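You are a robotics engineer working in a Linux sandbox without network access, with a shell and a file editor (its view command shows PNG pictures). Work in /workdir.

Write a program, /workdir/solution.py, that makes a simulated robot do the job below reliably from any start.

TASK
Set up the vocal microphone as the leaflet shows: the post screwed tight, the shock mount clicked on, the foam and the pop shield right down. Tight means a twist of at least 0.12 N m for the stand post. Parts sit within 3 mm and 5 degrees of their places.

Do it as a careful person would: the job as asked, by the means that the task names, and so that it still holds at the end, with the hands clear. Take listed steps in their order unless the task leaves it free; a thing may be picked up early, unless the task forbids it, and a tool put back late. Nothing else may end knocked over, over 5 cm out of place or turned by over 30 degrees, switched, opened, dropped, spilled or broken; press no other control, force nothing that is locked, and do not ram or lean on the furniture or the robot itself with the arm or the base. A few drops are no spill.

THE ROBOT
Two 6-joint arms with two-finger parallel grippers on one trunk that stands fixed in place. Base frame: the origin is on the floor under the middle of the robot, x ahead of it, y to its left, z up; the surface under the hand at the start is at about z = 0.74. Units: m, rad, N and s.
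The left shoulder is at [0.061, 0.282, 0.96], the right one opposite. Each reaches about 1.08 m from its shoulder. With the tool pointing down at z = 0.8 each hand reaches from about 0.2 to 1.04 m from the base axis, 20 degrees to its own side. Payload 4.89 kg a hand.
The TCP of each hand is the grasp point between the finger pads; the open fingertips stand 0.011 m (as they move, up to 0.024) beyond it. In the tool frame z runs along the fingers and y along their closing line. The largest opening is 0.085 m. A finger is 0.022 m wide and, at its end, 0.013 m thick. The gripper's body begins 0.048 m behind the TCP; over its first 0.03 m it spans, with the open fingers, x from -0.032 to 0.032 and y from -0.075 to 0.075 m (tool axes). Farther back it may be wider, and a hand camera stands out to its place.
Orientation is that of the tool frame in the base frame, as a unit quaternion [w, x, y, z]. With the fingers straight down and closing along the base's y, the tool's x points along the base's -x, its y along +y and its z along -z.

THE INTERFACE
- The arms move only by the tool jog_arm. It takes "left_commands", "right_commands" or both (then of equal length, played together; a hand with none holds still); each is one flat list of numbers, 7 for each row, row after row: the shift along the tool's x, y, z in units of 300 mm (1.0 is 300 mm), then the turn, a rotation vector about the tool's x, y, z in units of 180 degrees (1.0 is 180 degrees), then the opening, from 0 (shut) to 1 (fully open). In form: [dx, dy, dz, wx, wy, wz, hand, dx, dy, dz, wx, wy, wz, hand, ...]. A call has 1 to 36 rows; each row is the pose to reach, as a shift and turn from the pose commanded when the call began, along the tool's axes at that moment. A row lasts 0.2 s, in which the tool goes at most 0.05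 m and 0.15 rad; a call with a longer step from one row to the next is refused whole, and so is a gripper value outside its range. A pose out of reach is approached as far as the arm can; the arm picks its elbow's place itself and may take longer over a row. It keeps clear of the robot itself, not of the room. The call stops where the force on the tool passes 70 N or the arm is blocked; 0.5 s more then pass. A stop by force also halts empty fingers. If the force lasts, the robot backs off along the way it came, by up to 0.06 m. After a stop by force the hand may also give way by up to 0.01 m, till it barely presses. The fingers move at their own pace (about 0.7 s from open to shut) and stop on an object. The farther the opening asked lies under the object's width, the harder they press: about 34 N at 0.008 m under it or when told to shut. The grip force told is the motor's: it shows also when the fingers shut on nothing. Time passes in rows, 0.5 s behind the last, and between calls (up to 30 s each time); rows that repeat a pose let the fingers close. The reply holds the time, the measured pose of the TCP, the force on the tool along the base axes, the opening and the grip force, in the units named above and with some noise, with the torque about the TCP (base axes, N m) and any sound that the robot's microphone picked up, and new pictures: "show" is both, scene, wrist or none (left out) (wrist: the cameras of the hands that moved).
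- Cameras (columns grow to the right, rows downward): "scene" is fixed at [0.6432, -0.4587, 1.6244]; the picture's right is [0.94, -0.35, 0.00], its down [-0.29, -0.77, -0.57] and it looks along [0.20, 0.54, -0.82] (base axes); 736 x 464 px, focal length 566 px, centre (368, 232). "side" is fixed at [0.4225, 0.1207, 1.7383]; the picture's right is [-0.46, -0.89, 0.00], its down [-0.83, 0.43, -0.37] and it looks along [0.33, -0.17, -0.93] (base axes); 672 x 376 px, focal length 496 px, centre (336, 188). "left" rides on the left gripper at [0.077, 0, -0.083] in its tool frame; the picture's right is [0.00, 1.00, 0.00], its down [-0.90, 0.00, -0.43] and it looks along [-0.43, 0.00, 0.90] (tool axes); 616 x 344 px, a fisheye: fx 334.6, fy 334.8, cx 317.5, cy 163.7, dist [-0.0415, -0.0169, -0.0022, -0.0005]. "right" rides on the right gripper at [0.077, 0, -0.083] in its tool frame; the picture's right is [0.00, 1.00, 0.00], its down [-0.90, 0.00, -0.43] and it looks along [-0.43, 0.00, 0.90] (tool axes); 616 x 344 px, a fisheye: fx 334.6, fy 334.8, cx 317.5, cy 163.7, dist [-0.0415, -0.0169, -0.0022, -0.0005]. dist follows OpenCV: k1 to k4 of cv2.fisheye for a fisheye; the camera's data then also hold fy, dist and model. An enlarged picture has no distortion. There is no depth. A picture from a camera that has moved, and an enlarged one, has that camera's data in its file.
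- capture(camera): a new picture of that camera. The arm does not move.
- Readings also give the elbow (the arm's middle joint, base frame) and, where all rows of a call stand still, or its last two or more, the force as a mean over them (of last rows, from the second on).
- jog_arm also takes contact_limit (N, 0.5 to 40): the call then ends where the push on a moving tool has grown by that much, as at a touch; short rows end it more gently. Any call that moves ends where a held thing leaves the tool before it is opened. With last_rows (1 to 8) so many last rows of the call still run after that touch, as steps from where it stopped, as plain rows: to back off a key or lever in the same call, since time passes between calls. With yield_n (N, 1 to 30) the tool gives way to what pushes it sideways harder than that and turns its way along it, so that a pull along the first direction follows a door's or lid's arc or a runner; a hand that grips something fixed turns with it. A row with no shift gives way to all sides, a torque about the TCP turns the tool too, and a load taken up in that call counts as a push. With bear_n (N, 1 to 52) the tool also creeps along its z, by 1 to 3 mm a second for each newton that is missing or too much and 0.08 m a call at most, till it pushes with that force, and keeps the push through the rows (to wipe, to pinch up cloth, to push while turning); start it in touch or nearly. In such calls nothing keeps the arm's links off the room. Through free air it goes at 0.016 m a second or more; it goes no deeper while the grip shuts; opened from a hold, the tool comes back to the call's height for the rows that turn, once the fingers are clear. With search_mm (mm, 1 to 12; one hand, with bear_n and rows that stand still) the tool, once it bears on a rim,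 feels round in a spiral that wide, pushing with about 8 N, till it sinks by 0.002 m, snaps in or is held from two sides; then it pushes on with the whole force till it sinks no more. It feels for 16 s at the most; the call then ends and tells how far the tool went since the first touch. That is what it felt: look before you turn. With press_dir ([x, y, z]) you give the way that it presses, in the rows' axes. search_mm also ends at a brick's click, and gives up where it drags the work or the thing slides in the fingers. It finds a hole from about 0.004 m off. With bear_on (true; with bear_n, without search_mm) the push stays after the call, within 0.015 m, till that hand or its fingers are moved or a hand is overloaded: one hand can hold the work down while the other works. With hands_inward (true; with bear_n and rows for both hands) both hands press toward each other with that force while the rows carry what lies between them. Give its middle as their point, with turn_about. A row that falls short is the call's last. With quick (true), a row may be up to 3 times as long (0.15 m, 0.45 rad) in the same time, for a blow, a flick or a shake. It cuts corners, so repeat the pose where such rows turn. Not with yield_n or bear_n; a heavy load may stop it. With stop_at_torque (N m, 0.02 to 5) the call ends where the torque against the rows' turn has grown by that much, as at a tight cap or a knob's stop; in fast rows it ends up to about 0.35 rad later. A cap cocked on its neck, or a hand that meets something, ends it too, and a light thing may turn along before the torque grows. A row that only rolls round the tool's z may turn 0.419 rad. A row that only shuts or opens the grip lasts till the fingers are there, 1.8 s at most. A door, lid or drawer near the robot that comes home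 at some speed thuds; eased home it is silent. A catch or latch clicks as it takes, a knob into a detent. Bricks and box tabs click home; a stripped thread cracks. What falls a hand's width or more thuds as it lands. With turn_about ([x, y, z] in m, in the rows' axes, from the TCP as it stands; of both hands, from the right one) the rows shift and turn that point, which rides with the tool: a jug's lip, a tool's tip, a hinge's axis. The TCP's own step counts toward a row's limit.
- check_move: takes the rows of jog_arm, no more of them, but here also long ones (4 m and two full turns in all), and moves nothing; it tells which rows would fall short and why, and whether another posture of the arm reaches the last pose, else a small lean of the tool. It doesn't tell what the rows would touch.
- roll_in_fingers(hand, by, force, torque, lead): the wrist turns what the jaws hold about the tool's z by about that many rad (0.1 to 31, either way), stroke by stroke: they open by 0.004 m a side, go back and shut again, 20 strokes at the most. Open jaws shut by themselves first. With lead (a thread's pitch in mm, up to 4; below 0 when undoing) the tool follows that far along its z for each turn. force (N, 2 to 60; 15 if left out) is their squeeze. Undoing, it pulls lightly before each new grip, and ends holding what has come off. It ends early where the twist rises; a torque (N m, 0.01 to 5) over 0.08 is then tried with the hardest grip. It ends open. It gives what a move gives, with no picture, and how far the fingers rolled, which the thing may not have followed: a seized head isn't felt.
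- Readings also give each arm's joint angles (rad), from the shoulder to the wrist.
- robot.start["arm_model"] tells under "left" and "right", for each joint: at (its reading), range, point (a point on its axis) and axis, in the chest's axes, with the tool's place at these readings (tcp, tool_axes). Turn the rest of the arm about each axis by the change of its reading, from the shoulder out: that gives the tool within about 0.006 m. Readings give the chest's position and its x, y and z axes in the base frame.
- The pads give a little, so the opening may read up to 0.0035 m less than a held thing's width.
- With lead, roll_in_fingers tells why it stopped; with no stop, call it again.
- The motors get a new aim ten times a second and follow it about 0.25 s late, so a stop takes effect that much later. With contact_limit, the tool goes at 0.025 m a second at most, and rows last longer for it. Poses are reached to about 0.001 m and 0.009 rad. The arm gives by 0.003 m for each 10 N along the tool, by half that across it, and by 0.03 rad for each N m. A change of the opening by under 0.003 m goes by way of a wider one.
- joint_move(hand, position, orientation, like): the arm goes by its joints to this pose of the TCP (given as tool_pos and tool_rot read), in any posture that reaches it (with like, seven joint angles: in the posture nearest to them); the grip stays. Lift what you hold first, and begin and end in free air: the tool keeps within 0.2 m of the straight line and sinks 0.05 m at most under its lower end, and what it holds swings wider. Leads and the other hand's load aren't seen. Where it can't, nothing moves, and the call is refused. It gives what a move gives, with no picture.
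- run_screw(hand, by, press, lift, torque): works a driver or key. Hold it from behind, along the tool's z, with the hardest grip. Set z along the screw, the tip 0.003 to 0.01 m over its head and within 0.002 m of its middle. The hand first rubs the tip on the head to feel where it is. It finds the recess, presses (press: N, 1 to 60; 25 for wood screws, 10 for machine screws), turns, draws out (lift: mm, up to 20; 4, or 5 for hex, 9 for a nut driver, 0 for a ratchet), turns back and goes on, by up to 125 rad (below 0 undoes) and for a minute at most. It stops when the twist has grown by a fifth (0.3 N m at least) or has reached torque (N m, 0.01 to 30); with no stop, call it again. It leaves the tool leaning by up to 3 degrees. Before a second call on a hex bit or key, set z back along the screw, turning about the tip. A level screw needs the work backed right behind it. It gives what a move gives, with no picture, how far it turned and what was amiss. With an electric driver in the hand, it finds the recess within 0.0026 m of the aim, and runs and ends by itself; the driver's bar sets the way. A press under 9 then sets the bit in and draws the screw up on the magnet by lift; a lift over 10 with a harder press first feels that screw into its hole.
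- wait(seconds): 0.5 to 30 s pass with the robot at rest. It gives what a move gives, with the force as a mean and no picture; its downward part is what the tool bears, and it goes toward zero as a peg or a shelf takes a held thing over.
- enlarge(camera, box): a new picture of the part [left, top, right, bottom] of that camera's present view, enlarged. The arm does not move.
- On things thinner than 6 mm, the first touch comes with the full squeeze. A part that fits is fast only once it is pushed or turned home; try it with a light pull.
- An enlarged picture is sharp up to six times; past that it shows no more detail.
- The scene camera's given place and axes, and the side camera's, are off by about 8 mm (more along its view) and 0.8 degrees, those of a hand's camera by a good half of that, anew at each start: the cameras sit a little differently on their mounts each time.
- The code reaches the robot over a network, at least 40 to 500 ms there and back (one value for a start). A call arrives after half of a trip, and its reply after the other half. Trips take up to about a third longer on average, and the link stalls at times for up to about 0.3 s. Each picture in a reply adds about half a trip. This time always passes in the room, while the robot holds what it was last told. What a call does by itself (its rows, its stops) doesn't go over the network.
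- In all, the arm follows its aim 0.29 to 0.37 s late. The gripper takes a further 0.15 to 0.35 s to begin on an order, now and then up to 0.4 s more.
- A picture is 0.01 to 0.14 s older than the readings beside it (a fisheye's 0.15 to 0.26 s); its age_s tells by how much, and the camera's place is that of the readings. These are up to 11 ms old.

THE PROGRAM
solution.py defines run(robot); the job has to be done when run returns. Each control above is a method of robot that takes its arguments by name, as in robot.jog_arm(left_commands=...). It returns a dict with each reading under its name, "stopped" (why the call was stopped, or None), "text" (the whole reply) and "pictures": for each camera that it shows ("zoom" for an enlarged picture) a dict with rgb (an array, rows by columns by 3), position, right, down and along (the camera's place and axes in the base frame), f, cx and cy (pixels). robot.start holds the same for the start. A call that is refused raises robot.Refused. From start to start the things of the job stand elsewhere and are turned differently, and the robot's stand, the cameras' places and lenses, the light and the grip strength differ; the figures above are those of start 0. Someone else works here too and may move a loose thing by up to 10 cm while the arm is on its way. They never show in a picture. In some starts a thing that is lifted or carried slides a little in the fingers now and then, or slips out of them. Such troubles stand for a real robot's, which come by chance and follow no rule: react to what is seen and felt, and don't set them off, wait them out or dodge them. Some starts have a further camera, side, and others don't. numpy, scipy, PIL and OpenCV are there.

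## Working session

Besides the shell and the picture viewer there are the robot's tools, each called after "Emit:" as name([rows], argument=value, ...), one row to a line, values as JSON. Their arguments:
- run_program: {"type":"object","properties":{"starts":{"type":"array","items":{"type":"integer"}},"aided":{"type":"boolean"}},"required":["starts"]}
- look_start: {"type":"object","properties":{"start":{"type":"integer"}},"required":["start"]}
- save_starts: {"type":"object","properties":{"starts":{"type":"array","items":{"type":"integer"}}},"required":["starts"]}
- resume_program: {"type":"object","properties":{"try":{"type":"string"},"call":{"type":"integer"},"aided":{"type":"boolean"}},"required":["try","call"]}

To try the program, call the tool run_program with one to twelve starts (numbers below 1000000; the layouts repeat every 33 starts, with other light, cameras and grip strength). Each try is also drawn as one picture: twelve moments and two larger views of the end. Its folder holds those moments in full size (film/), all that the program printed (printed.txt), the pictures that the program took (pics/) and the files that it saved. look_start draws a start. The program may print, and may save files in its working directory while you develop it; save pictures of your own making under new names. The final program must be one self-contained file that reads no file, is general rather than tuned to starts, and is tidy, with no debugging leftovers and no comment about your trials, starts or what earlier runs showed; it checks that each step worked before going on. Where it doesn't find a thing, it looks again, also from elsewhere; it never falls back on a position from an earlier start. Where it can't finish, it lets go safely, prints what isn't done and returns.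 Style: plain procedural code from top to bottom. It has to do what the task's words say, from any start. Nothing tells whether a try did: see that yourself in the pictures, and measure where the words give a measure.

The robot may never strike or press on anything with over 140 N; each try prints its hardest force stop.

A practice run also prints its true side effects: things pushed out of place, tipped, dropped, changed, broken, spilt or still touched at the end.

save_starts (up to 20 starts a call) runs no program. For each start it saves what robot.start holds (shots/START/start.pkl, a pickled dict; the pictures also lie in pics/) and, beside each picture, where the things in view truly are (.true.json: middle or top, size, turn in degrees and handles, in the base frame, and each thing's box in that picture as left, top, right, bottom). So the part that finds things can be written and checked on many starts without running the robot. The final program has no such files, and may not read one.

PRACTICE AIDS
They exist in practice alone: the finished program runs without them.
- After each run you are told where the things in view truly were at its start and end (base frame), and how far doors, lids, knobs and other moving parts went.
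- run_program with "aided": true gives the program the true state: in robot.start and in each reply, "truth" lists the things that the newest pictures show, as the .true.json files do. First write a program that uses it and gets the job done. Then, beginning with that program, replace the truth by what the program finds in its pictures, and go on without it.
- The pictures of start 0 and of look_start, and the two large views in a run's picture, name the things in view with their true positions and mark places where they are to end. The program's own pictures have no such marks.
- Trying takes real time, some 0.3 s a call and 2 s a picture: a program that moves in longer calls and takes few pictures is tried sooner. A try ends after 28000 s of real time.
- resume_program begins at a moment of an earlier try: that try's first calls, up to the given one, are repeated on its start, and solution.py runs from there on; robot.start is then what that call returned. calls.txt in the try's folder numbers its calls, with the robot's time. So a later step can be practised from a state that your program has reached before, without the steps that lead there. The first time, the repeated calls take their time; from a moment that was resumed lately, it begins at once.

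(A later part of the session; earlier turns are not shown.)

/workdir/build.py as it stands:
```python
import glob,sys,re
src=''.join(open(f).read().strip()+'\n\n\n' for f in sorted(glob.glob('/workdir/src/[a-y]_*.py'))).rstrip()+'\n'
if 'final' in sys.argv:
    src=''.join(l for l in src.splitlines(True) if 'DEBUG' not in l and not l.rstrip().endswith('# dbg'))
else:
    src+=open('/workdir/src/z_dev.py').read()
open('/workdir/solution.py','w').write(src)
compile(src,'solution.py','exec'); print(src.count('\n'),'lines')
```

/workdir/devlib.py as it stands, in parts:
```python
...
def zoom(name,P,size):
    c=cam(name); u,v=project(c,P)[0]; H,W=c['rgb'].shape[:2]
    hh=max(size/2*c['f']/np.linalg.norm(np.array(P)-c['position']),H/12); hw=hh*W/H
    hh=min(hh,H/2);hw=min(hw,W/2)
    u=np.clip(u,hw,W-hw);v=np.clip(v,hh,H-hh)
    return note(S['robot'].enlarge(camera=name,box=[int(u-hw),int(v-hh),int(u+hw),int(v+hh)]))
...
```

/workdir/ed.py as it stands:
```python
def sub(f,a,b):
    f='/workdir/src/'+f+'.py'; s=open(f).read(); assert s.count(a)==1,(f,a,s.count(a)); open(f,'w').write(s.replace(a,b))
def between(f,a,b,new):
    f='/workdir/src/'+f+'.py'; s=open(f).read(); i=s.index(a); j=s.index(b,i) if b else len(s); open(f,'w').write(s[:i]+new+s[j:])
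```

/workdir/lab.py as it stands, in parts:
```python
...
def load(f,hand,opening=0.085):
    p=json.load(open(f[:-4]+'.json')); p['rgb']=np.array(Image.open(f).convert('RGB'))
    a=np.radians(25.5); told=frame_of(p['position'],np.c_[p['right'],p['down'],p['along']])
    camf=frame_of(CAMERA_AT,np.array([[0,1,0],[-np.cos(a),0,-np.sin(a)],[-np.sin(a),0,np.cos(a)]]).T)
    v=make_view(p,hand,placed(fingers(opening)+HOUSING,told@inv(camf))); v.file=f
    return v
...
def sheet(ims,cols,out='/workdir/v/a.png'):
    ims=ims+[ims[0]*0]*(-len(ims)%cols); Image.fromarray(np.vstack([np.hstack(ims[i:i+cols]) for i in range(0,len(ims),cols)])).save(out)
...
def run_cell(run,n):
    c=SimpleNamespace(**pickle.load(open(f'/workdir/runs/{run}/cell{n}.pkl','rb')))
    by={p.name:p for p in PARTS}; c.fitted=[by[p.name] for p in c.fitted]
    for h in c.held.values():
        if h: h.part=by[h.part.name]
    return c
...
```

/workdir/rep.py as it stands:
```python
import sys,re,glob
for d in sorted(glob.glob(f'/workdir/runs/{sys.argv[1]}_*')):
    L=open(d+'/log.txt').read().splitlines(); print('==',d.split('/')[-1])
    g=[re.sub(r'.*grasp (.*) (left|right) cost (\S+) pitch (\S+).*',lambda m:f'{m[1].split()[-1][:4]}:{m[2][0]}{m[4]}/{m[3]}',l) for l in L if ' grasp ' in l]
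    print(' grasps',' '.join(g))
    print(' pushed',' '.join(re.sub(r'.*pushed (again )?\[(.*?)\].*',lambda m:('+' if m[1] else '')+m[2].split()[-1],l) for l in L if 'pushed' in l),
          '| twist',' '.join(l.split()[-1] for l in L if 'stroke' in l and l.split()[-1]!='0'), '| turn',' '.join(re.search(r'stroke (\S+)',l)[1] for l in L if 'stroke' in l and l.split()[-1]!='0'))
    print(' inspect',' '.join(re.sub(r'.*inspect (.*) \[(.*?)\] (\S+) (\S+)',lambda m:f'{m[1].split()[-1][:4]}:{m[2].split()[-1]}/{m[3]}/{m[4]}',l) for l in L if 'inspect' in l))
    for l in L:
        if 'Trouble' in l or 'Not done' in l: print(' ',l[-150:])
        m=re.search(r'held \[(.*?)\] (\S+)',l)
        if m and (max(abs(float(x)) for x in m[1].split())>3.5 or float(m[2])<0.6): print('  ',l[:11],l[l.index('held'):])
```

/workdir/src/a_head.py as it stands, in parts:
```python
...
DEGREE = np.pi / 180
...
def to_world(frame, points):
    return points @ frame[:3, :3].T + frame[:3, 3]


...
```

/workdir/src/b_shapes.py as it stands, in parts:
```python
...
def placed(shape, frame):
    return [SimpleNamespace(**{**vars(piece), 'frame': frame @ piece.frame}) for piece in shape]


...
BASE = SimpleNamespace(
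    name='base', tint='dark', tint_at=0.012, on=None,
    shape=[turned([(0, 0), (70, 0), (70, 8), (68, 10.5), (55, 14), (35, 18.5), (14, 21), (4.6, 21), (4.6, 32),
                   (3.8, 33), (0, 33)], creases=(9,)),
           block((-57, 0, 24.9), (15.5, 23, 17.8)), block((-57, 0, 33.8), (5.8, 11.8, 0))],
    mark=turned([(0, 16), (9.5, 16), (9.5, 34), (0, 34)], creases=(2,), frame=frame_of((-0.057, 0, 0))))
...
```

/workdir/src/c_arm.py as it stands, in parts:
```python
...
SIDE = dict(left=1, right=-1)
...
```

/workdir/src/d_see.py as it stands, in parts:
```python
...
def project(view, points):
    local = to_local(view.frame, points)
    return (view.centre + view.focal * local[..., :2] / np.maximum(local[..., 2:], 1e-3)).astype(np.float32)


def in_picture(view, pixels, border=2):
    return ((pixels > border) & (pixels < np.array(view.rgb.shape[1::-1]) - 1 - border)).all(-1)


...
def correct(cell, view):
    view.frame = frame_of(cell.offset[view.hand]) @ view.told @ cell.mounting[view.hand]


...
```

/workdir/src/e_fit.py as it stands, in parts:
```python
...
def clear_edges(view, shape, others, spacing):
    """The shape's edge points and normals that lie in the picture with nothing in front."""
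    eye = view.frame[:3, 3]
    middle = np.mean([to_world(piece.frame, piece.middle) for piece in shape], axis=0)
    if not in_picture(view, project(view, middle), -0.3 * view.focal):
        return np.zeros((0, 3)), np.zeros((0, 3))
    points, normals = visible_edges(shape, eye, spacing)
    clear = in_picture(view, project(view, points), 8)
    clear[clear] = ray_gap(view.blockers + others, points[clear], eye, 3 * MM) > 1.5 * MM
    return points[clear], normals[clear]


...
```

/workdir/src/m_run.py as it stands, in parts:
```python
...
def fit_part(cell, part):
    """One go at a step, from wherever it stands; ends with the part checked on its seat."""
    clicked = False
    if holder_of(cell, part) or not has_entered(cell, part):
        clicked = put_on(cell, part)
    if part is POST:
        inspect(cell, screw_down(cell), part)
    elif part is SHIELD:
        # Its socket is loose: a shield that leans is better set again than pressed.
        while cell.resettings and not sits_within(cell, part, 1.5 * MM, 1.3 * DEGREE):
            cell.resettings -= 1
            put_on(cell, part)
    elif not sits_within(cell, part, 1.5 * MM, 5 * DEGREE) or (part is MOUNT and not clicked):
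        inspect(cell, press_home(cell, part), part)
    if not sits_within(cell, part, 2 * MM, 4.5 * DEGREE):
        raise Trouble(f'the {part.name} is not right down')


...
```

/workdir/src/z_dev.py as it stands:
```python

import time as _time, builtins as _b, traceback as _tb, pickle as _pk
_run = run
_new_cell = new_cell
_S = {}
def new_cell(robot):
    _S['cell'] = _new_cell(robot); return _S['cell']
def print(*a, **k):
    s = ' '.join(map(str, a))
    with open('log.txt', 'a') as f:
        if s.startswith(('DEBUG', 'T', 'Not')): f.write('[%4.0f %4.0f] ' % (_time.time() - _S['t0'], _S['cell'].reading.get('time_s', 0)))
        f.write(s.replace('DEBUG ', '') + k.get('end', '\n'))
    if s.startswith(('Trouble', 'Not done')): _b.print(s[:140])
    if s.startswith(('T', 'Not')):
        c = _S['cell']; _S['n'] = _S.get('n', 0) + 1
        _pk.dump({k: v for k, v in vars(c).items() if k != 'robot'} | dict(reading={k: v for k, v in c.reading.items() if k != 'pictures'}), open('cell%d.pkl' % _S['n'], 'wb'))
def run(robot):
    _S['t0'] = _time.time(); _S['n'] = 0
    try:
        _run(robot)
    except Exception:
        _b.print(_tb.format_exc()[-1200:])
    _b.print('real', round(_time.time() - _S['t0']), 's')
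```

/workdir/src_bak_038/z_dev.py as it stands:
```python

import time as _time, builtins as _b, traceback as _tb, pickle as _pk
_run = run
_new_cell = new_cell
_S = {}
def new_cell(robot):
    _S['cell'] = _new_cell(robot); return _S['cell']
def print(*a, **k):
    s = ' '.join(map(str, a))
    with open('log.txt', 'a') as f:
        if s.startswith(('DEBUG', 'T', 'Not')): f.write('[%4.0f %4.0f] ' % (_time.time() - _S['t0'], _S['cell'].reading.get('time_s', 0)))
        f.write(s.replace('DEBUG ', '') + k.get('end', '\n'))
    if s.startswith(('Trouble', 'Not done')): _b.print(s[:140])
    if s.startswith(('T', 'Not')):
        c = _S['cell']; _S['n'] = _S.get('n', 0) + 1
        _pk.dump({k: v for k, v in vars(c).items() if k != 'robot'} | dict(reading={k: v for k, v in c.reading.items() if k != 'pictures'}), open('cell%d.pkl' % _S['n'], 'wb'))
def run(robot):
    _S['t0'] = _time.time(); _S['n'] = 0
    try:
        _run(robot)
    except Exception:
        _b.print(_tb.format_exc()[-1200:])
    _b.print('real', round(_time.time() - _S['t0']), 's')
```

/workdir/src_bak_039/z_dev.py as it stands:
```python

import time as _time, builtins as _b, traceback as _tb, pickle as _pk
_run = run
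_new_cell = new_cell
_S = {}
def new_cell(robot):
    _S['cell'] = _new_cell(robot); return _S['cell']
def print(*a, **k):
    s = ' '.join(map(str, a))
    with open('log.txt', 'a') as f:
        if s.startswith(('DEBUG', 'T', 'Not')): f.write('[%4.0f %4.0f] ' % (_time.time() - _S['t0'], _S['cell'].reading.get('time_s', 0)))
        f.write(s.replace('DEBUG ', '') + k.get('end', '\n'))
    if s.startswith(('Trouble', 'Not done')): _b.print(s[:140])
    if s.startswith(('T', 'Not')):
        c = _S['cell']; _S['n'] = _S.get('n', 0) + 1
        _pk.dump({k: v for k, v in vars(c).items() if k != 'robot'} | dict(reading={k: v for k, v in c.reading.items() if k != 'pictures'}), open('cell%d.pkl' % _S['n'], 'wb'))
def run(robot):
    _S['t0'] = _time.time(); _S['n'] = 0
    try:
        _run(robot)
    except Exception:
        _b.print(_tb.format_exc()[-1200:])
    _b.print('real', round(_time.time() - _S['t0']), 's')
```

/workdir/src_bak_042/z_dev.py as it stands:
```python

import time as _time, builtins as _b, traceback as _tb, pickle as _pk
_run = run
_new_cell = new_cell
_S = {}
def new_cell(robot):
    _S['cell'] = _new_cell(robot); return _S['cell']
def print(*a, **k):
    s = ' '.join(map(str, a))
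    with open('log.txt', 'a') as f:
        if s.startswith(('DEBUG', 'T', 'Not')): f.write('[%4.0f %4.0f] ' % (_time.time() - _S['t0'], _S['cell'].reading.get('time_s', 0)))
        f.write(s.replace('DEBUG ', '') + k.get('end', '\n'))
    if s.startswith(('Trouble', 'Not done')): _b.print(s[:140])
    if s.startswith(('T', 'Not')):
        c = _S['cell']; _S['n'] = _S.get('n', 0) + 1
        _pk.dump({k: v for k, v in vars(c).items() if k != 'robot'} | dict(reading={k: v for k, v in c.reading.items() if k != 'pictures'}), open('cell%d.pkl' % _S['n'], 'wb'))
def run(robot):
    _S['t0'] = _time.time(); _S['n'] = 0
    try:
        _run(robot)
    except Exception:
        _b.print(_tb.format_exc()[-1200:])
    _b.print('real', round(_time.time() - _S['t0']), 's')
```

Emit:
run_program(starts=[264,266,270,272,252,253])

```text
start 264: the program ran to its end; ended at 612 s after 259 calls; force stops 0; side effects: none; picture: runs/043_start264/film.png
truly, at the start (base frame, m): round stand base middle [0.661, 0.019, 0.769], turned 12.0 degrees; vocal microphone middle [0.89, -0.209, 0.762], turned 3.0 degrees; foam windscreen middle [0.868, 0.301, 0.768], turned 171.0 degrees; pop shield middle [0.8, 0.201, 0.864], turned -90.0 degrees; stand post middle [0.604, -0.14, 0.778], turned -29.0 degrees; shock mount middle [0.778, -0.17, 0.766], turned -79.0 degrees; synthesiser tuning knob middle [0.725, -0.287, 0.803], turned to -0.0 degrees (shut -135.0, open 135.0); synthesiser speed knob middle [0.725, -0.359, 0.803], turned to -0.0 degrees (shut -135.0, open 135.0); desk synthesiser middle [0.673, -0.395, 0.769], turned -90.0 degrees; synthesiser brightness knob middle [0.725, -0.431, 0.803], turned to -0.0 degrees (shut -135.0, open 135.0); blue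 patch plug middle [0.837, -0.217, 0.747], turned -85.0 degrees; purple patch plug middle [0.826, -0.273, 0.746], turned -93.0 degrees; blue patch plug middle [0.836, -0.241, 0.746], turned -91.0 degrees; purple patch plug middle [0.826, -0.307, 0.746], turned -90.0 degrees; microphone work board middle [0.74, 0.055, 0.757], turned -90.0 degrees; red t-shirt middle [0.687, 0.721, 0.774]
truly, at the end (base frame, m): round stand base middle [0.66, 0.018, 0.769], turned 12.0 degrees; vocal microphone middle [0.66, 0.017, 0.92], turned 60.0 degrees; foam windscreen middle [0.661, 0.018, 0.962], turned 110.0 degrees; pop shield middle [0.603, 0.006, 0.88], turned -168.0 degrees; stand post middle [0.66, 0.018, 0.811], turned 79.0 degrees; shock mount middle [0.66, 0.018, 0.859], turned -142.0 degrees
truly, parts that move: synthesiser tuning knob turns from -135 (shut) to 135 (open) degrees: -0 at the start, -0 to -0 on the way, -0 at the end; synthesiser speed knob turns from -135 (shut) to 135 (open) degrees: -0 at the start, -0 to -0 on the way, -0 at the end; synthesiser brightness knob turns from -135 (shut) to 135 (open) degrees: -0 at the start, -0 to -0 on the way, -0 at the end; synthesiser loudness knob turns from -135 (shut) to 135 (open) degrees: -0 at the start, -0 to -0 on the way, -0 at the end
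real 652 s

start 266: the program ran to its end; ended at 537 s after 216 calls; force stops 0; side effects: none; picture: runs/043_start266/film.png
truly, at the start (base frame, m): round stand base middle [0.598, 0.162, 0.769], turned -14.0 degrees; vocal microphone middle [0.877, 0.062, 0.814], turned 122.0 degrees; foam windscreen middle [0.842, -0.101, 0.78], turned -63.0 degrees; pop shield middle [0.787, 0.26, 0.864], turned -90.0 degrees; stand post middle [0.619, 0.046, 0.79], turned -19.0 degrees; shock mount middle [0.729, -0.094, 0.766], turned -76.0 degrees; synthesiser tuning knob middle [0.725, -0.237, 0.803], turned to -0.0 degrees (shut -135.0, open 135.0); synthesiser speed knob middle [0.725, -0.309, 0.803], turned to -0.0 degrees (shut -135.0, open 135.0); desk synthesiser middle [0.673, -0.345, 0.769], turned -90.0 degrees; synthesiser brightness knob middle [0.725, -0.381, 0.803], turned to -0.0 degrees (shut -135.0, open 135.0); synthesiser loudness knob middle [0.725, -0.453, 0.803], turned to -0.0 degrees (shut -135.0, open 135.0); purple patch plug middle [0.826, -0.223, 0.746], turned -90.0 degrees; blue patch plug middle [0.826, -0.187, 0.746], turned -90.0 degrees; purple patch plug middle [0.826, -0.257, 0.746], turned -90.0 degrees; blue patch plug middle [0.826, -0.153, 0.746], turned -90.0 degrees; yellow patch plug middle [0.826, -0.293, 0.746], turned -90.0 degrees
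truly, at the end (base frame, m): round stand base middle [0.599, 0.161, 0.769], turned -14.0 degrees; vocal microphone middle [0.599, 0.161, 0.92], turned 126.0 degrees; foam windscreen middle [0.601, 0.161, 0.962], turned -121.0 degrees; pop shield middle [0.546, 0.174, 0.88], turned -14.0 degrees; stand post middle [0.599, 0.161, 0.811], turned 50.0 degrees; shock mount middle [0.599, 0.161, 0.859], turned -60.0 degrees
truly, parts that move: synthesiser tuning knob turns from -135 (shut) to 135 (open) degrees: -0 at the start, -0 to -0 on the way, -0 at the end; synthesiser speed knob turns from -135 (shut) to 135 (open) degrees: -0 at the start, -0 to -0 on the way, -0 at the end; synthesiser brightness knob turns from -135 (shut) to 135 (open) degrees: -0 at the start, -0 to -0 on the way, -0 at the end; synthesiser loudness knob turns from -135 (shut) to 135 (open) degrees: -0 at the start, -0 to -0 on the way, -0 at the end
real 538 s

start 270: the program ran to its end; ended at 529 s after 209 calls; force stops 0; side effects: none; picture: runs/043_start270/film.png
truly, at the start (base frame, m): round stand base middle [0.689, 0.084, 0.769], turned 12.0 degrees; vocal microphone middle [0.952, -0.041, 0.814], turned 100.0 degrees; foam windscreen middle [0.88, 0.084, 0.786], turned -18.0 degrees; pop shield middle [0.868, 0.181, 0.864], turned -90.0 degrees; stand post middle [0.666, -0.087, 0.79], turned -109.0 degrees; shock mount middle [0.791, -0.128, 0.778], turned 111.0 degrees; synthesiser tuning knob middle [0.775, -0.337, 0.803], turned to -0.0 degrees (shut -135.0, open 135.0); microphone work board middle [0.809, 0.034, 0.757], turned -90.0 degrees; synthesiser speed knob middle [0.775, -0.409, 0.803], turned to -0.0 degrees (shut -135.0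, open 135.0); desk synthesiser middle [0.723, -0.445, 0.769], turned -90.0 degrees; blue patch plug middle [0.876, -0.253, 0.746], turned -90.0 degrees; blue patch plug middle [0.876, -0.287, 0.746], turned -90.0 degrees
truly, at the end (base frame, m): round stand base middle [0.689, 0.083, 0.769], turned 12.0 degrees; vocal microphone middle [0.689, 0.084, 0.92], turned 108.0 degrees; foam windscreen middle [0.69, 0.084, 0.962], turned -58.0 degrees; pop shield middle [0.631, 0.071, 0.88], turned -168.0 degrees; stand post middle [0.689, 0.083, 0.811], turned -79.0 degrees; shock mount middle [0.689, 0.083, 0.859], turned 138.0 degrees
truly, parts that move: synthesiser tuning knob turns from -135 (shut) to 135 (open) degrees: -0 at the start, -0 to -0 on the way, -0 at the end; synthesiser speed knob turns from -135 (shut) to 135 (open) degrees: -0 at the start, -0 to -0 on the way, -0 at the end; synthesiser brightness knob turns from -135 (shut) to 135 (open) degrees: -0 at the start, -0 to -0 on the way, -0 at the end
real 539 s

start 272: the program ran to its end; ended at 524 s after 221 calls; force stops 0; side effects: none; picture: runs/043_start272/film.png
truly, at the start (base frame, m): round stand base middle [0.681, 0.123, 0.769], turned 176.0 degrees; vocal microphone middle [0.898, -0.03, 0.814], turned 56.0 degrees; foam windscreen middle [0.877, 0.166, 0.786], turned -14.0 degrees; pop shield middle [0.807, 0.265, 0.864], turned -92.0 degrees; stand post middle [0.666, 0.025, 0.79], turned 75.0 degrees; shock mount middle [0.748, -0.097, 0.766], turned -113.0 degrees; synthesiser tuning knob middle [0.725, -0.237, 0.803], turned to -0.0 degrees (shut -135.0, open 135.0); synthesiser speed knob middle [0.725, -0.309, 0.803], turned to -0.0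 degrees (shut -135.0, open 135.0); desk synthesiser middle [0.673, -0.345, 0.769], turned -90.0 degrees; synthesiser brightness knob middle [0.725, -0.381, 0.803], turned to -0.0 degrees (shut -135.0, open 135.0); blue patch plug middle [0.826, -0.153, 0.746], turned -90.0 degrees; blue patch plug middle [0.826, -0.187, 0.746], turned -90.0 degrees; purple patch plug middle [0.826, -0.223, 0.746], turned -90.0 degrees; purple patch plug middle [0.826, -0.257, 0.746], turned -90.0 degrees; synthesiser loudness knob middle [0.725, -0.453, 0.803], turned to -0.0 degrees (shut -135.0, open 135.0); microphone work board middle [0.743, 0.12, 0.757], turned -92.0 degrees
truly, at the end (base frame, m): round stand base middle [0.683, 0.121, 0.769], turned 176.0 degrees; vocal microphone middle [0.683, 0.121, 0.92], turned 67.0 degrees; foam windscreen middle [0.682, 0.121, 0.962], turned -50.0 degrees; pop shield middle [0.742, 0.117, 0.88], turned 176.0 degrees; stand post middle [0.683, 0.121, 0.811], turned 165.0 degrees; shock mount middle [0.683, 0.121, 0.859], turned -178.0 degrees
truly, parts that move: synthesiser tuning knob turns from -135 (shut) to 135 (open) degrees: -0 at the start, -0 to -0 on the way, -0 at the end; synthesiser speed knob turns from -135 (shut) to 135 (open) degrees: -0 at the start, -0 to -0 on the way, -0 at the end; synthesiser brightness knob turns from -135 (shut) to 135 (open) degrees: -0 at the start, -0 to -0 on the way, -0 at the end; synthesiser loudness knob turns from -135 (shut) to 135 (open) degrees: -0 at the start, -0 to -0 on the way, -0 at the end
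real 545 s

start 252: the program ran to its end; ended at 693 s after 268 calls; force stops 0; side effects: none; picture: runs/043_start252/film.png
truly, at the start (base frame, m): round stand base middle [0.661, 0.185, 0.769], turned -26.0 degrees; vocal microphone middle [0.907, 0.013, 0.814], turned 59.0 degrees; foam windscreen middle [0.874, 0.181, 0.786], turned 107.0 degrees; pop shield middle [0.85, 0.251, 0.864], turned -90.0 degrees; stand post middle [0.597, -0.014, 0.778], turned 126.0 degrees; shock mount middle [0.771, -0.121, 0.763], turned -83.0 degrees; synthesiser tuning knob middle [0.775, -0.237, 0.803], turned to -0.0 degrees (shut -135.0, open 135.0); synthesiser speed knob middle [0.775, -0.309, 0.803], turned to -0.0 degrees (shut -135.0, open 135.0); desk synthesiser middle [0.723, -0.345, 0.769], turned -90.0 degrees; microphone work board middle [0.79, 0.105, 0.757], turned -90.0 degrees; blue patch plug middle [0.876, -0.153, 0.746], turned -90.0 degrees; synthesiser brightness knob middle [0.775, -0.381, 0.803], turned to -0.0 degrees (shut -135.0, open 135.0); blue patch plug middle [0.876, -0.187, 0.746], turned -90.0 degrees; purple patch plug middle [0.876, -0.223, 0.746], turned -90.0 degrees; purple patch plug middle [0.876, -0.257, 0.746], turned -90.0 degrees
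truly, at the end (base frame, m): round stand base middle [0.66, 0.184, 0.769], turned -26.0 degrees; vocal microphone middle [0.66, 0.184, 0.92], turned 79.0 degrees; foam windscreen middle [0.661, 0.184, 0.962], turned 60.0 degrees; pop shield middle [0.606, 0.21, 0.88], turned -26.0 degrees; stand post middle [0.66, 0.184, 0.811], turned 104.0 degrees; shock mount middle [0.66, 0.184, 0.859], turned 48.0 degrees
truly, parts that move: synthesiser tuning knob turns from -135 (shut) to 135 (open) degrees: -0 at the start, -0 to -0 on the way, -0 at the end; synthesiser speed knob turns from -135 (shut) to 135 (open) degrees: -0 at the start, -0 to -0 on the way, -0 at the end; synthesiser brightness knob turns from -135 (shut) to 135 (open) degrees: -0 at the start, -0 to -0 on the way, -0 at the end; synthesiser loudness knob turns from -135 (shut) to 135 (open) degrees: -0 at the start, -0 to -0 on the way, -0 at the end
Trouble: the stand is no longer where it was
Trouble: the stand is no longer where it was
real 699 s

start 253: the program ran to its end; ended at 546 s after 222 calls; force stops 0; side effects: none; picture: runs/043_start253/film.png
truly, at the start (base frame, m): round stand base middle [0.667, 0.084, 0.769], turned 176.0 degrees; vocal microphone middle [0.967, -0.122, 0.795], turned 17.0 degrees; foam windscreen middle [0.839, -0.084, 0.786], turned -71.0 degrees; pop shield middle [0.797, 0.16, 0.864], turned -91.0 degrees; stand post middle [0.62, -0.222, 0.778], turned -60.0 degrees; shock mount middle [0.688, -0.127, 0.778], turned -55.0 degrees; synthesiser tuning knob middle [0.725, -0.337, 0.803], turned to -0.0 degrees (shut -135.0, open 135.0); synthesiser speed knob middle [0.725, -0.409, 0.803], turned to -0.0 degrees (shut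 -135.0, open 135.0); synthesiser brightness knob middle [0.725, -0.481, 0.803], turned to -0.0 degrees (shut -135.0, open 135.0); desk synthesiser middle [0.673, -0.445, 0.769], turned -90.0 degrees; purple patch plug middle [0.826, -0.323, 0.746], turned -90.0 degrees; blue patch plug middle [0.826, -0.287, 0.746], turned -90.0 degrees; synthesiser loudness knob middle [0.725, -0.553, 0.803], turned to -0.0 degrees (shut -135.0, open 135.0); purple patch plug middle [0.826, -0.357, 0.746], turned -90.0 degrees; blue patch plug middle [0.826, -0.253, 0.746], turned -90.0 degrees; yellow patch plug middle [0.826, -0.393, 0.746], turned -90.0 degrees
truly, at the end (base frame, m): round stand base middle [0.668, 0.083, 0.769], turned 176.0 degrees; vocal microphone middle [0.668, 0.084, 0.92], turned 9.0 degrees; foam windscreen middle [0.667, 0.084, 0.962], turned -61.0 degrees; pop shield middle [0.727, 0.079, 0.88], turned 176.0 degrees; stand post middle [0.668, 0.083, 0.811], turned 33.0 degrees; shock mount middle [0.668, 0.083, 0.859], turned 16.0 degrees
truly, parts that move: synthesiser tuning knob turns from -135 (shut) to 135 (open) degrees: -0 at the start, -0 to -0 on the way, -0 at the end; synthesiser speed knob turns from -135 (shut) to 135 (open) degrees: -0 at the start, -0 to -0 on the way, -0 at the end; synthesiser brightness knob turns from -135 (shut) to 135 (open) degrees: -0 at the start, -0 to -0 on the way, -0 at the end; synthesiser loudness knob turns from -135 (shut) to 135 (open) degrees: -0 at the start, -0 to -0 on the way, -0 at the end
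real 549 s
```

```bash
cd /workdir && python rep.py 043; grep -B7 -A9 Trouble runs/043_start252/log.txt | cut -c1-170
```

```text
== 043_start252
 grasps post:l0/3.8 moun:r60/2.19 micr:r30/0.79 foam:r45/2.1 shie:l0/3.53
 pushed 5.8 0.2 -0.2 -0.1 0.4 | twist 0.178 | turn 22.8
 inspect post:5.1/0.1/0.8 post:0./0.0/0.84 moun:0.3/0.5/0.84 micr:-0.3/0.4/0.85 foam:0.3/0.0/0.95 shie:-0.1/1.2/0.83
   [ 202  123] held [ -0.3  -1.3 -25. ] 0.77 111 off [-1.1 -3.8 20.9] 0.7
  [ 476  459]  stack [0. 0. 0.] 0.0 0 [ 476  459] Trouble: the stand is no longer where it was
  [ 542  522]  stack [0. 0. 0.] 0.0 0 [ 542  522] Trouble: the stand is no longer where it was
   [ 605  582] held [-7.5 -5.4  6. ] 0.96 102 off [-3.7 -8.4 95.5] 7.6
== 043_start253
 grasps post:l0/1.9 moun:l0/0.91 micr:r60/2.5 foam:r0/0.46 shie:l0/3.57
 pushed 6. -0.3 0.1 -0.3 0.5 | twist 0.175 | turn 22.0
 inspect post:5.3/0.2/0.85 post:0.4/0.2/0.83 moun:-0.3/0.3/0.86 micr:-0.2/0.2/0.87 foam:0./0.2/0.93 shie:-0.2/1.1/0.83
== 043_start264
 grasps post:l0/4.14 moun:r0/0.66 micr:r45/4.15 foam:l30/1.73 shie:l0/3.99 shie:l0/5.89
 pushed 5.9 0.2 -0.1 -0.2 0.9 0.6 | twist 0.183 | turn 22.0
 inspect post:4.8/0.1/0.83 post:0.3/0.1/0.81 moun:0.6/0.2/0.8 micr:-0.3/0.2/0.84 foam:-0.2/0.8/0.92 shie:0.4/3.0/0.84 shie:0.2/0.7/0.88
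   [ 444  386] held [-0.4 -1.  -7.1] 0.79 208 off [ 0.2  0.2 56.7] 0.2
   [ 513  461] held [-2.5  1.6  3.9] 0.83 119 off [-2.8  4.  94.1] 5.1
== 043_start266
 grasps post:l0/1.98 moun:r0/2.13 micr:r30/0.82 foam:r0/1.1 shie:l0/3.94
 pushed 6.2 0.8 0.3 -0.2 2.3 +1.8 | twist 0.178 | turn 22.2
 inspect post:5.2/0.2/0.79 post:-0.2/0.2/0.83 moun:0.5/0.2/0.86 micr:-0.2/0.6/0.89 foam:0.1/0.4/0.92 shie:0.6/0.8/0.89
   [ 170  116] held [ -2.5  -0.9 -18.7] 0.83 102 off [-2.4 -2.  28.4] 1.1
   [ 437  425] held [0.  1.  3.6] 0.96 140 off [-0.3 -0.5 94.3] 0.1
   [ 501  493] held [-0.7 -3.7  0.4] 0.81 194 off [-0.3 -4.5 54.5] 0.6
== 043_start270
 grasps post:l0/2.31 moun:r0/0.97 micr:r30/0.82 foam:r30/1.03 shie:l15/4.06
 pushed 6.5 0.2 0.3 0.2 -0.1 | twist 0.217 | turn 21.7
 inspect post:4.9/0.1/0.84 post:0./0.2/0.84 moun:0.3/0.2/0.83 micr:-0.2/0.1/0.83 foam:0.1/0.2/0.94 shie:-0.8/0.9/0.81
   [ 188  127] held [0.1 0.1 0.2] 0.56 51 off [ 0.2  0.7 16.7] 0.2
== 043_start272
 grasps post:l0/2.82 moun:r0/0.97 micr:r15/0.65 foam:r45/2.44 shie:l0/3.49
 pushed 5.9 -0.1 0.1 -0. 0. | twist 0.027 0.205 | turn 22.0 22.3
 inspect post:5.3/0.0/0.86 post:0.2/0.1/0.83 moun:-0.2/0.1/0.85 micr:-0.3/0.1/0.84 foam:0.1/0.4/0.92 shie:0.1/0.6/0.89
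   [ 188  117] held [-0.1 -0.2  0.5] 0.55 56 off [ 0.3  0.  46.7] 0.1
[ 440  414] pushed [-0.3  0.8 -0.2] [0.3, -0.3, 2.6] 0 None
[ 447  422]  stack [-0.   0.1  0. ] 0.84 376 inspect microphone [-0.4  0.3 -0.3] 0.4 0.85
[ 448  422] The microphone is on.
[ 451  422] grasp foam right cost 2.1 pitch 45 [-1.  0. 39.] 76
[ 459  438] close foam [-0.5 -0.4 -0. ] 0.96 95
   reach [ 0.8 -0.2 -1.9] [-2.  1. -2.]
   reach2 [-0.6  0.4  0.3]
[ 476  459]  stack [0. 0. 0.] 0.0 0 [ 476  459] Trouble: the stand is no longer where it was
[ 520  504] found base (array([0.6595, 0.1834, 0.752 ]), 0) 0.75 1229
[ 525  504] found pop shield (array([0.8497, 0.249 , 0.752 ]), 2) 0.83 1244
[ 542  522]  stack [0. 0. 0.] 0.0 0 [ 542  522] Trouble: the stand is no longer where it was
[ 587  567] found base (array([0.6596, 0.1835, 0.752 ]), 0) 0.75 1203
[ 590  567] found pop shield (array([0.8496, 0.2491, 0.7521]), 2) 0.83 1250
[ 605  582]  stack [-0.5  0.1  0. ] 0.89 131 held [-7.5 -5.4  6. ] 0.96 102 off [-3.7 -8.4 95.5] 7.6
   reach [-0.4 -0.7 -0.7] [ 0. -3.  2.]
[ 611  586]  stack [-0.1  0.1 -0. ] 0.9 117 held [ 0.4  0.2 -0.2] 0.91 104 off [ 0.1 -0.3 59.2] 0.7
   reach [-0.3 -0.4 -0.7] [-1.  1.  2.]
[ 619  597] pushed [ 0.5 -0.2 -0.1] [0.3, 0.6, 1.0] 0 stopped in row 34 (r
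[ 627  606]  stack [ 0.1 -0.1 -0. ] 0.93 134 inspect foam [ 0.9 -0.   0.3] 0.0 0.95
[ 627  606] The foam is on.
```

```bash
cd /workdir && export OMP_NUM_THREADS=1 && cat > t.py <<'E'
from lab import *
run='043_start252'; c=run_cell(run,4)
fs=sorted(glob.glob(f'runs/{run}/pics/*zoom.png')); ts=np.array([float(l.split()[1]) for l in open(f'runs/{run}/calls.txt') if 'enlarge' in l])
idx=np.flatnonzero(abs(ts-459)<1.5); V=[]
for i,h in zip(idx,SIDE):
    v=load(fs[i],h); correct(c,v); v.blockers=[]; V.append(v)
stack=[p for e in [BASE]+c.fitted for p in placed(e.shape,c.poses[e.name])]
mids=np.array([to_world(p.frame,p.middle) for p in stack])
for v in V: print(v.rgb.shape,v.focal,project(v,mids.mean(0)),project(v,mids[-1]))
sheet([cv2.resize(v.rgb,(400,400)) for v in V],2)
E
python t.py
```

```text
(616, 616, 3) 667.0 [ 257.84  -214.183] [309.15   70.747]
(616, 616, 3) 471.4 [ 344.283 -226.963] [298.826 -11.12 ]
```

View /workdir/v/a.png

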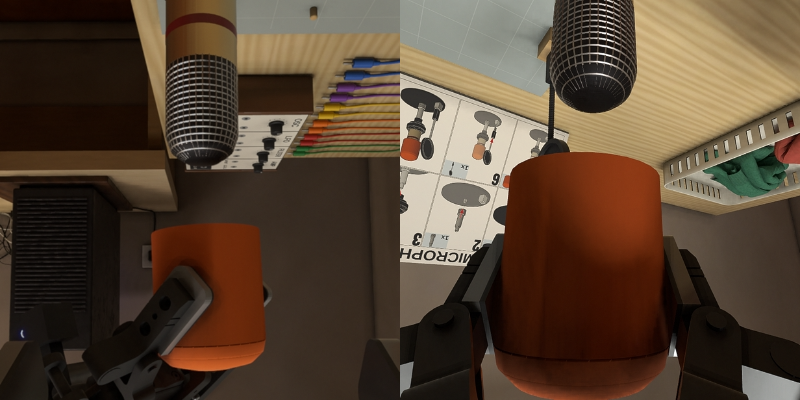

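```bash
cd /workdir && python - <<'E'
from ed import *
sub('e_fit','''    middle = np.mean([to_world(piece.frame, piece.middle) for piece in shape], axis=0)
    if not in_picture(view, project(view, middle), -0.3 * view.focal):''','''    middles = np.array([to_world(piece.frame, piece.middle) for piece in shape])
    if not in_picture(view, project(view, middles), -0.3 * view.focal).any():''')
sub('m_run','1.3 * DEGREE','1.2 * DEGREE')
E
python build.py; cp -r src src_bak_044; grep -ho "stack \[[^]]*\] [0-9.]* [0-9]*" runs/04[23]*/log.txt | awk '{print $(NF-1), $NF}' | sort -n | head -8;  grep -ho "held \[[^]]*\] [0-9.]* [0-9]*" runs/04[23]*/log.txt runs/039*/log.txt | awk '{print $(NF-1), $NF}' | sort -n | head -8; grep -h "close " runs/04[23]*/log.txt runs/039*/log.txt | awk '{print $(NF-1), $NF, $5}' | sort -n | head -5; grep -h "found " runs/04[23]*/log.txt runs/039*/log.txt | awk '{print $(NF-1), $NF, $5,$4}' | sort -n | head -8; grep -h support runs/04[23]*/log.txt | cut -c12- | sort | head -20
```

```text
1798 lines
0.0 0
0.0 0
0.63 399
0.65 333
0.65 398
0.66 354
0.67 642
0.68 374
0.49 68
0.55 56
0.56 51
0.6 194
0.61 195
0.67 54
0.7 192
0.7 197
shock mount the
0.69 89 post
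0.74 89 post
0.76 89 post
0.76 89 post
0.65 1909 pop found
0.66 662 shock found
0.7 2383 base found
0.71 1189 shock found
0.71 1419 shock found
0.71 757 post found
0.72 563 post found
0.73 2260 pop found
 support [1300 1321 1337]
 support [1303 1274 1137]
 support [1324 1305 1307]
 support [1324 1781 1849]
 support [1364 1391 1243]
 support [1371 1482 1469]
 support [1398 1337 1345]
 support [1443 1275 1332]
 support [1449 1198 1113]
 support [1466 1399 1251]
 support [1502 1556 1446]
 support [1533 1912 1915]
```

Emit:
run_program(starts=[255,256,257,262,265,267])

```text
start 255: the program ran to its end; ended at 555 s after 230 calls; force stops 0; side effects: none; picture: runs/044_start255/film.png
truly, at the start (base frame, m): round stand base middle [0.722, -0.054, 0.769], turned 58.0 degrees; vocal microphone middle [0.971, -0.243, 0.802], turned 148.0 degrees; foam windscreen middle [0.791, 0.106, 0.786], turned -51.0 degrees; pop shield middle [0.899, 0.102, 0.864], turned -87.0 degrees; stand post middle [0.751, -0.272, 0.778], turned 166.0 degrees; shock mount middle [0.866, -0.205, 0.778], turned -163.0 degrees; synthesiser tuning knob middle [0.825, -0.387, 0.803], turned to -0.0 degrees (shut -135.0, open 135.0); synthesiser speed knob middle [0.825, -0.459, 0.803], turned to -0.0 degrees (shut -135.0, open 135.0); desk synthesiser middle [0.773, -0.495, 0.769], turned -90.0 degrees; synthesiser brightness knob middle [0.825, -0.531, 0.803], turned to -0.0 degrees (shut -135.0, open 135.0); synthesiser loudness knob middle [0.825, -0.603, 0.803], turned to -0.0 degrees (shut -135.0, open 135.0)
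truly, at the end (base frame, m): round stand base middle [0.721, -0.054, 0.769], turned 58.0 degrees; vocal microphone middle [0.721, -0.053, 0.92], turned 160.0 degrees; foam windscreen middle [0.722, -0.053, 0.962], turned -68.0 degrees; pop shield middle [0.692, -0.101, 0.88], turned -122.0 degrees; stand post middle [0.721, -0.054, 0.811], turned 141.0 degrees; shock mount middle [0.721, -0.054, 0.859], turned -136.0 degrees
truly, parts that move: synthesiser tuning knob turns from -135 (shut) to 135 (open) degrees: -0 at the start, -0 to -0 on the way, -0 at the end; synthesiser speed knob turns from -135 (shut) to 135 (open) degrees: -0 at the start, -0 to -0 on the way, -0 at the end; synthesiser brightness knob turns from -135 (shut) to 135 (open) degrees: -0 at the start, -0 to -0 on the way, -0 at the end; synthesiser loudness knob turns from -135 (shut) to 135 (open) degrees: -0 at the start, -0 to -0 on the way, -0 at the end
real 628 s

start 256: the program ran to its end; ended at 506 s after 215 calls; force stops 0; side effects: none; picture: runs/044_start256/film.png
truly, at the start (base frame, m): round stand base middle [0.618, 0.053, 0.769], turned -123.0 degrees; vocal microphone middle [0.829, -0.066, 0.814], turned -173.0 degrees; foam windscreen middle [0.837, 0.048, 0.786], turned -117.0 degrees; pop shield middle [0.8, 0.151, 0.864], turned -90.0 degrees; stand post middle [0.617, -0.201, 0.778], turned 0.0 degrees; shock mount middle [0.693, -0.201, 0.763], turned -158.0 degrees; synthesiser tuning knob middle [0.725, -0.337, 0.803], turned to -0.0 degrees (shut -135.0, open 135.0); synthesiser speed knob middle [0.725, -0.409, 0.803], turned to -0.0 degrees (shut -135.0, open 135.0); blue patch plug middle [0.826, -0.253, 0.746],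 turned -90.0 degrees; desk synthesiser middle [0.673, -0.445, 0.769], turned -90.0 degrees; microphone work board middle [0.74, 0.005, 0.757], turned -90.0 degrees; blue patch plug middle [0.826, -0.287, 0.746], turned -90.0 degrees; purple patch plug middle [0.826, -0.323, 0.746], turned -90.0 degrees; synthesiser brightness knob middle [0.725, -0.481, 0.803], turned to -0.0 degrees (shut -135.0, open 135.0); purple patch plug middle [0.826, -0.357, 0.746], turned -90.0 degrees; yellow patch plug middle [0.826, -0.393, 0.746], turned -90.0 degrees
truly, at the end (base frame, m): round stand base middle [0.619, 0.053, 0.769], turned -123.0 degrees; vocal microphone middle [0.619, 0.053, 0.92], turned -175.0 degrees; foam windscreen middle [0.618, 0.052, 0.962], turned -150.0 degrees; pop shield middle [0.651, 0.102, 0.88], turned -123.0 degrees; stand post middle [0.619, 0.053, 0.811], turned 66.0 degrees; shock mount middle [0.619, 0.053, 0.859], turned 12.0 degrees
truly, parts that move: synthesiser tuning knob turns from -135 (shut) to 135 (open) degrees: -0 at the start, -0 to -0 on the way, -0 at the end; synthesiser speed knob turns from -135 (shut) to 135 (open) degrees: -0 at the start, -0 to -0 on the way, -0 at the end; synthesiser brightness knob turns from -135 (shut) to 135 (open) degrees: -0 at the start, -0 to -0 on the way, -0 at the end
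real 671 s

start 257: the program ran to its end; ended at 524 s after 208 calls; force stops 0; side effects: none; picture: runs/044_start257/film.png
truly, at the start (base frame, m): round stand base middle [0.777, 0.08, 0.769], turned -41.0 degrees; vocal microphone middle [0.828, -0.105, 0.814], turned 115.0 degrees; foam windscreen middle [0.633, -0.061, 0.786], turned -8.0 degrees; pop shield middle [0.801, 0.216, 0.864], turned -91.0 degrees; stand post middle [0.575, -0.051, 0.79], turned -97.0 degrees; shock mount middle [0.728, -0.065, 0.778], turned -91.0 degrees; synthesiser tuning knob middle [0.725, -0.287, 0.803], turned to -0.0 degrees (shut -135.0, open 135.0); synthesiser speed knob middle [0.725, -0.359, 0.803], turned to -0.0 degrees (shut -135.0, open 135.0); synthesiser brightness knob middle [0.725, -0.431, 0.803], turned to -0.0 degrees (shut -135.0, open 135.0); desk synthesiser middle [0.673, -0.395, 0.769], turned -90.0 degrees; synthesiser loudness knob middle [0.725, -0.503, 0.803], turned to -0.0 degrees (shut -135.0, open 135.0); purple patch plug middle [0.826, -0.307, 0.746], turned -90.0 degrees; yellow patch plug middle [0.826, -0.343, 0.746], turned -90.0 degrees; purple patch plug middle [0.826, -0.273, 0.746], turned -90.0 degrees; yellow patch plug middle [0.826, -0.377, 0.746], turned -90.0 degrees; blue patch plug middle [0.826, -0.237, 0.746], turned -90.0 degrees
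truly, at the end (base frame, m): round stand base middle [0.779, 0.079, 0.769], turned -42.0 degrees; vocal microphone middle [0.779, 0.079, 0.92], turned 134.0 degrees; foam windscreen middle [0.78, 0.078, 0.962], turned 56.0 degrees; pop shield middle [0.735, 0.118, 0.88], turned -42.0 degrees; stand post middle [0.779, 0.079, 0.811], turned -130.0 degrees; shock mount middle [0.779, 0.079, 0.859], turned -57.0 degrees
truly, parts that move: synthesiser tuning knob turns from -135 (shut) to 135 (open) degrees: -0 at the start, -0 to -0 on the way, -0 at the end; synthesiser speed knob turns from -135 (shut) to 135 (open) degrees: -0 at the start, -0 to -0 on the way, -0 at the end; synthesiser brightness knob turns from -135 (shut) to 135 (open) degrees: -0 at the start, -0 to -0 on the way, -0 at the end; synthesiser loudness knob turns from -135 (shut) to 135 (open) degrees: -0 at the start, -0 to -0 on the way, -0 at the end
real 646 s

start 262: the program ran to its end; ended at 549 s after 225 calls; force stops 0; side effects: none; picture: runs/044_start262/film.png
truly, at the start (base frame, m): round stand base middle [0.613, 0.159, 0.769], turned 14.0 degrees; vocal microphone middle [0.899, -0.203, 0.762], turned -1.0 degrees; foam windscreen middle [0.751, 0.061, 0.786], turned 32.0 degrees; pop shield middle [0.793, 0.212, 0.864], turned -87.0 degrees; stand post middle [0.669, -0.166, 0.778], turned 113.0 degrees; shock mount middle [0.735, -0.147, 0.763], turned -36.0 degrees; synthesiser tuning knob middle [0.725, -0.287, 0.803], turned to -0.0 degrees (shut -135.0, open 135.0); synthesiser speed knob middle [0.725, -0.359, 0.803], turned to -0.0 degrees (shut -135.0, open 135.0); desk synthesiser middle [0.673, -0.395, 0.769], turned -90.0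 degrees; synthesiser brightness knob middle [0.725, -0.431, 0.803], turned to -0.0 degrees (shut -135.0, open 135.0); blue patch plug middle [0.826, -0.203, 0.746], turned -90.0 degrees; blue patch plug middle [0.826, -0.237, 0.746], turned -90.0 degrees; microphone work board middle [0.74, 0.062, 0.757], turned -87.0 degrees; purple patch plug middle [0.826, -0.273, 0.746], turned -90.0 degrees; purple patch plug middle [0.826, -0.307, 0.746], turned -90.0 degrees
truly, at the end (base frame, m): round stand base middle [0.613, 0.159, 0.769], turned 14.0 degrees; vocal microphone middle [0.613, 0.159, 0.92], turned 118.0 degrees; foam windscreen middle [0.613, 0.16, 0.962], turned 46.0 degrees; pop shield middle [0.559, 0.146, 0.88], turned -166.0 degrees; stand post middle [0.613, 0.159, 0.811], turned 99.0 degrees; shock mount middle [0.613, 0.159, 0.859], turned 102.0 degrees
truly, parts that move: synthesiser tuning knob turns from -135 (shut) to 135 (open) degrees: -0 at the start, -0 to -0 on the way, -0 at the end; synthesiser speed knob turns from -135 (shut) to 135 (open) degrees: -0 at the start, -0 to -0 on the way, -0 at the end; synthesiser brightness knob turns from -135 (shut) to 135 (open) degrees: -0 at the start, -0 to -0 on the way, -0 at the end
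real 712 s

start 265: the program ran to its end; ended at 516 s after 214 calls; force stops 0; side effects: none; picture: runs/044_start265/film.png
truly, at the start (base frame, m): round stand base middle [0.64, 0.147, 0.769], turned -65.0 degrees; vocal microphone middle [0.848, -0.013, 0.814], turned -92.0 degrees; foam windscreen middle [0.801, 0.1, 0.786], turned 135.0 degrees; pop shield middle [0.8, 0.201, 0.864], turned -90.0 degrees; stand post middle [0.679, -0.145, 0.778], turned -165.0 degrees; shock mount middle [0.745, -0.056, 0.778], turned -152.0 degrees; synthesiser tuning knob middle [0.725, -0.287, 0.803], turned to -0.0 degrees (shut -135.0, open 135.0); synthesiser speed knob middle [0.725, -0.359, 0.803], turned to -0.0 degrees (shut -135.0, open 135.0); blue patch plug middle [0.826, -0.203, 0.746], turned -90.0 degrees; blue patch plug middle [0.826, -0.237, 0.746], turned -90.0 degrees; purple patch plug middle [0.826, -0.273, 0.746], turned -90.0 degrees; desk synthesiser middle [0.673, -0.395, 0.769], turned -90.0 degrees; purple patch plug middle [0.826, -0.307, 0.746], turned -90.0 degrees; synthesiser brightness knob middle [0.725, -0.431, 0.803], turned to -0.0 degrees (shut -135.0, open 135.0); yellow patch plug middle [0.826, -0.343, 0.746], turned -90.0 degrees; microphone work board middle [0.74, 0.055, 0.757], turned -90.0 degrees
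truly, at the end (base frame, m): round stand base middle [0.639, 0.146, 0.769], turned -65.0 degrees; vocal microphone middle [0.64, 0.145, 0.92], turned -63.0 degrees; foam windscreen middle [0.64, 0.144, 0.962], turned 116.0 degrees; pop shield middle [0.614, 0.199, 0.88], turned -64.0 degrees; stand post middle [0.639, 0.146, 0.811], turned 132.0 degrees; shock mount middle [0.639, 0.146, 0.859], turned -163.0 degrees
truly, parts that move: synthesiser tuning knob turns from -135 (shut) to 135 (open) degrees: -0 at the start, -0 to -0 on the way, -0 at the end; synthesiser speed knob turns from -135 (shut) to 135 (open) degrees: -0 at the start, -0 to -0 on the way, -0 at the end; synthesiser brightness knob turns from -135 (shut) to 135 (open) degrees: -0 at the start, -0 to -0 on the way, -0 at the end
real 659 s

start 267: the program ran to its end; ended at 631 s after 257 calls; force stops 0; side effects: none; picture: runs/044_start267/film.png
truly, at the start (base frame, m): round stand base middle [0.753, 0.215, 0.769], turned 179.0 degrees; vocal microphone middle [0.937, 0.027, 0.814], turned -7.0 degrees; foam windscreen middle [0.798, 0.371, 0.774], turned -118.0 degrees; pop shield middle [0.84, 0.31, 0.864], turned -89.0 degrees; stand post middle [0.75, -0.051, 0.778], turned 12.0 degrees; shock mount middle [0.826, 0.096, 0.778], turned -77.0 degrees; synthesiser tuning knob middle [0.775, -0.187, 0.803], turned to -0.0 degrees (shut -135.0, open 135.0); synthesiser speed knob middle [0.775, -0.259, 0.803], turned to -0.0 degrees (shut -135.0, open 135.0); desk synthesiser middle [0.723, -0.295, 0.769], turned -90.0 degrees; synthesiser brightness knob middle [0.775, -0.331, 0.803], turned to -0.0 degrees (shut -135.0, open 135.0); microphone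 work board middle [0.782, 0.162, 0.757], turned -89.0 degrees
truly, at the end (base frame, m): round stand base middle [0.753, 0.217, 0.769], turned 179.0 degrees; vocal microphone middle [0.753, 0.217, 0.92], turned 6.0 degrees; foam windscreen middle [0.752, 0.217, 0.962], turned -28.0 degrees; pop shield middle [0.811, 0.216, 0.88], turned 178.0 degrees; stand post middle [0.753, 0.217, 0.811], turned 109.0 degrees; shock mount middle [0.753, 0.217, 0.859], turned -48.0 degrees
truly, parts that move: synthesiser tuning knob turns from -135 (shut) to 135 (open) degrees: -0 at the start, -0 to -0 on the way, -0 at the end; synthesiser speed knob turns from -135 (shut) to 135 (open) degrees: -0 at the start, -0 to -0 on the way, -0 at the end; synthesiser brightness knob turns from -135 (shut) to 135 (open) degrees: -0 at the start, -0 to -0 on the way, -0 at the end; synthesiser loudness knob turns from -135 (shut) to 135 (open) degrees: -0 at the start, -0 to -0 on the way, -0 at the end
real 729 s
```

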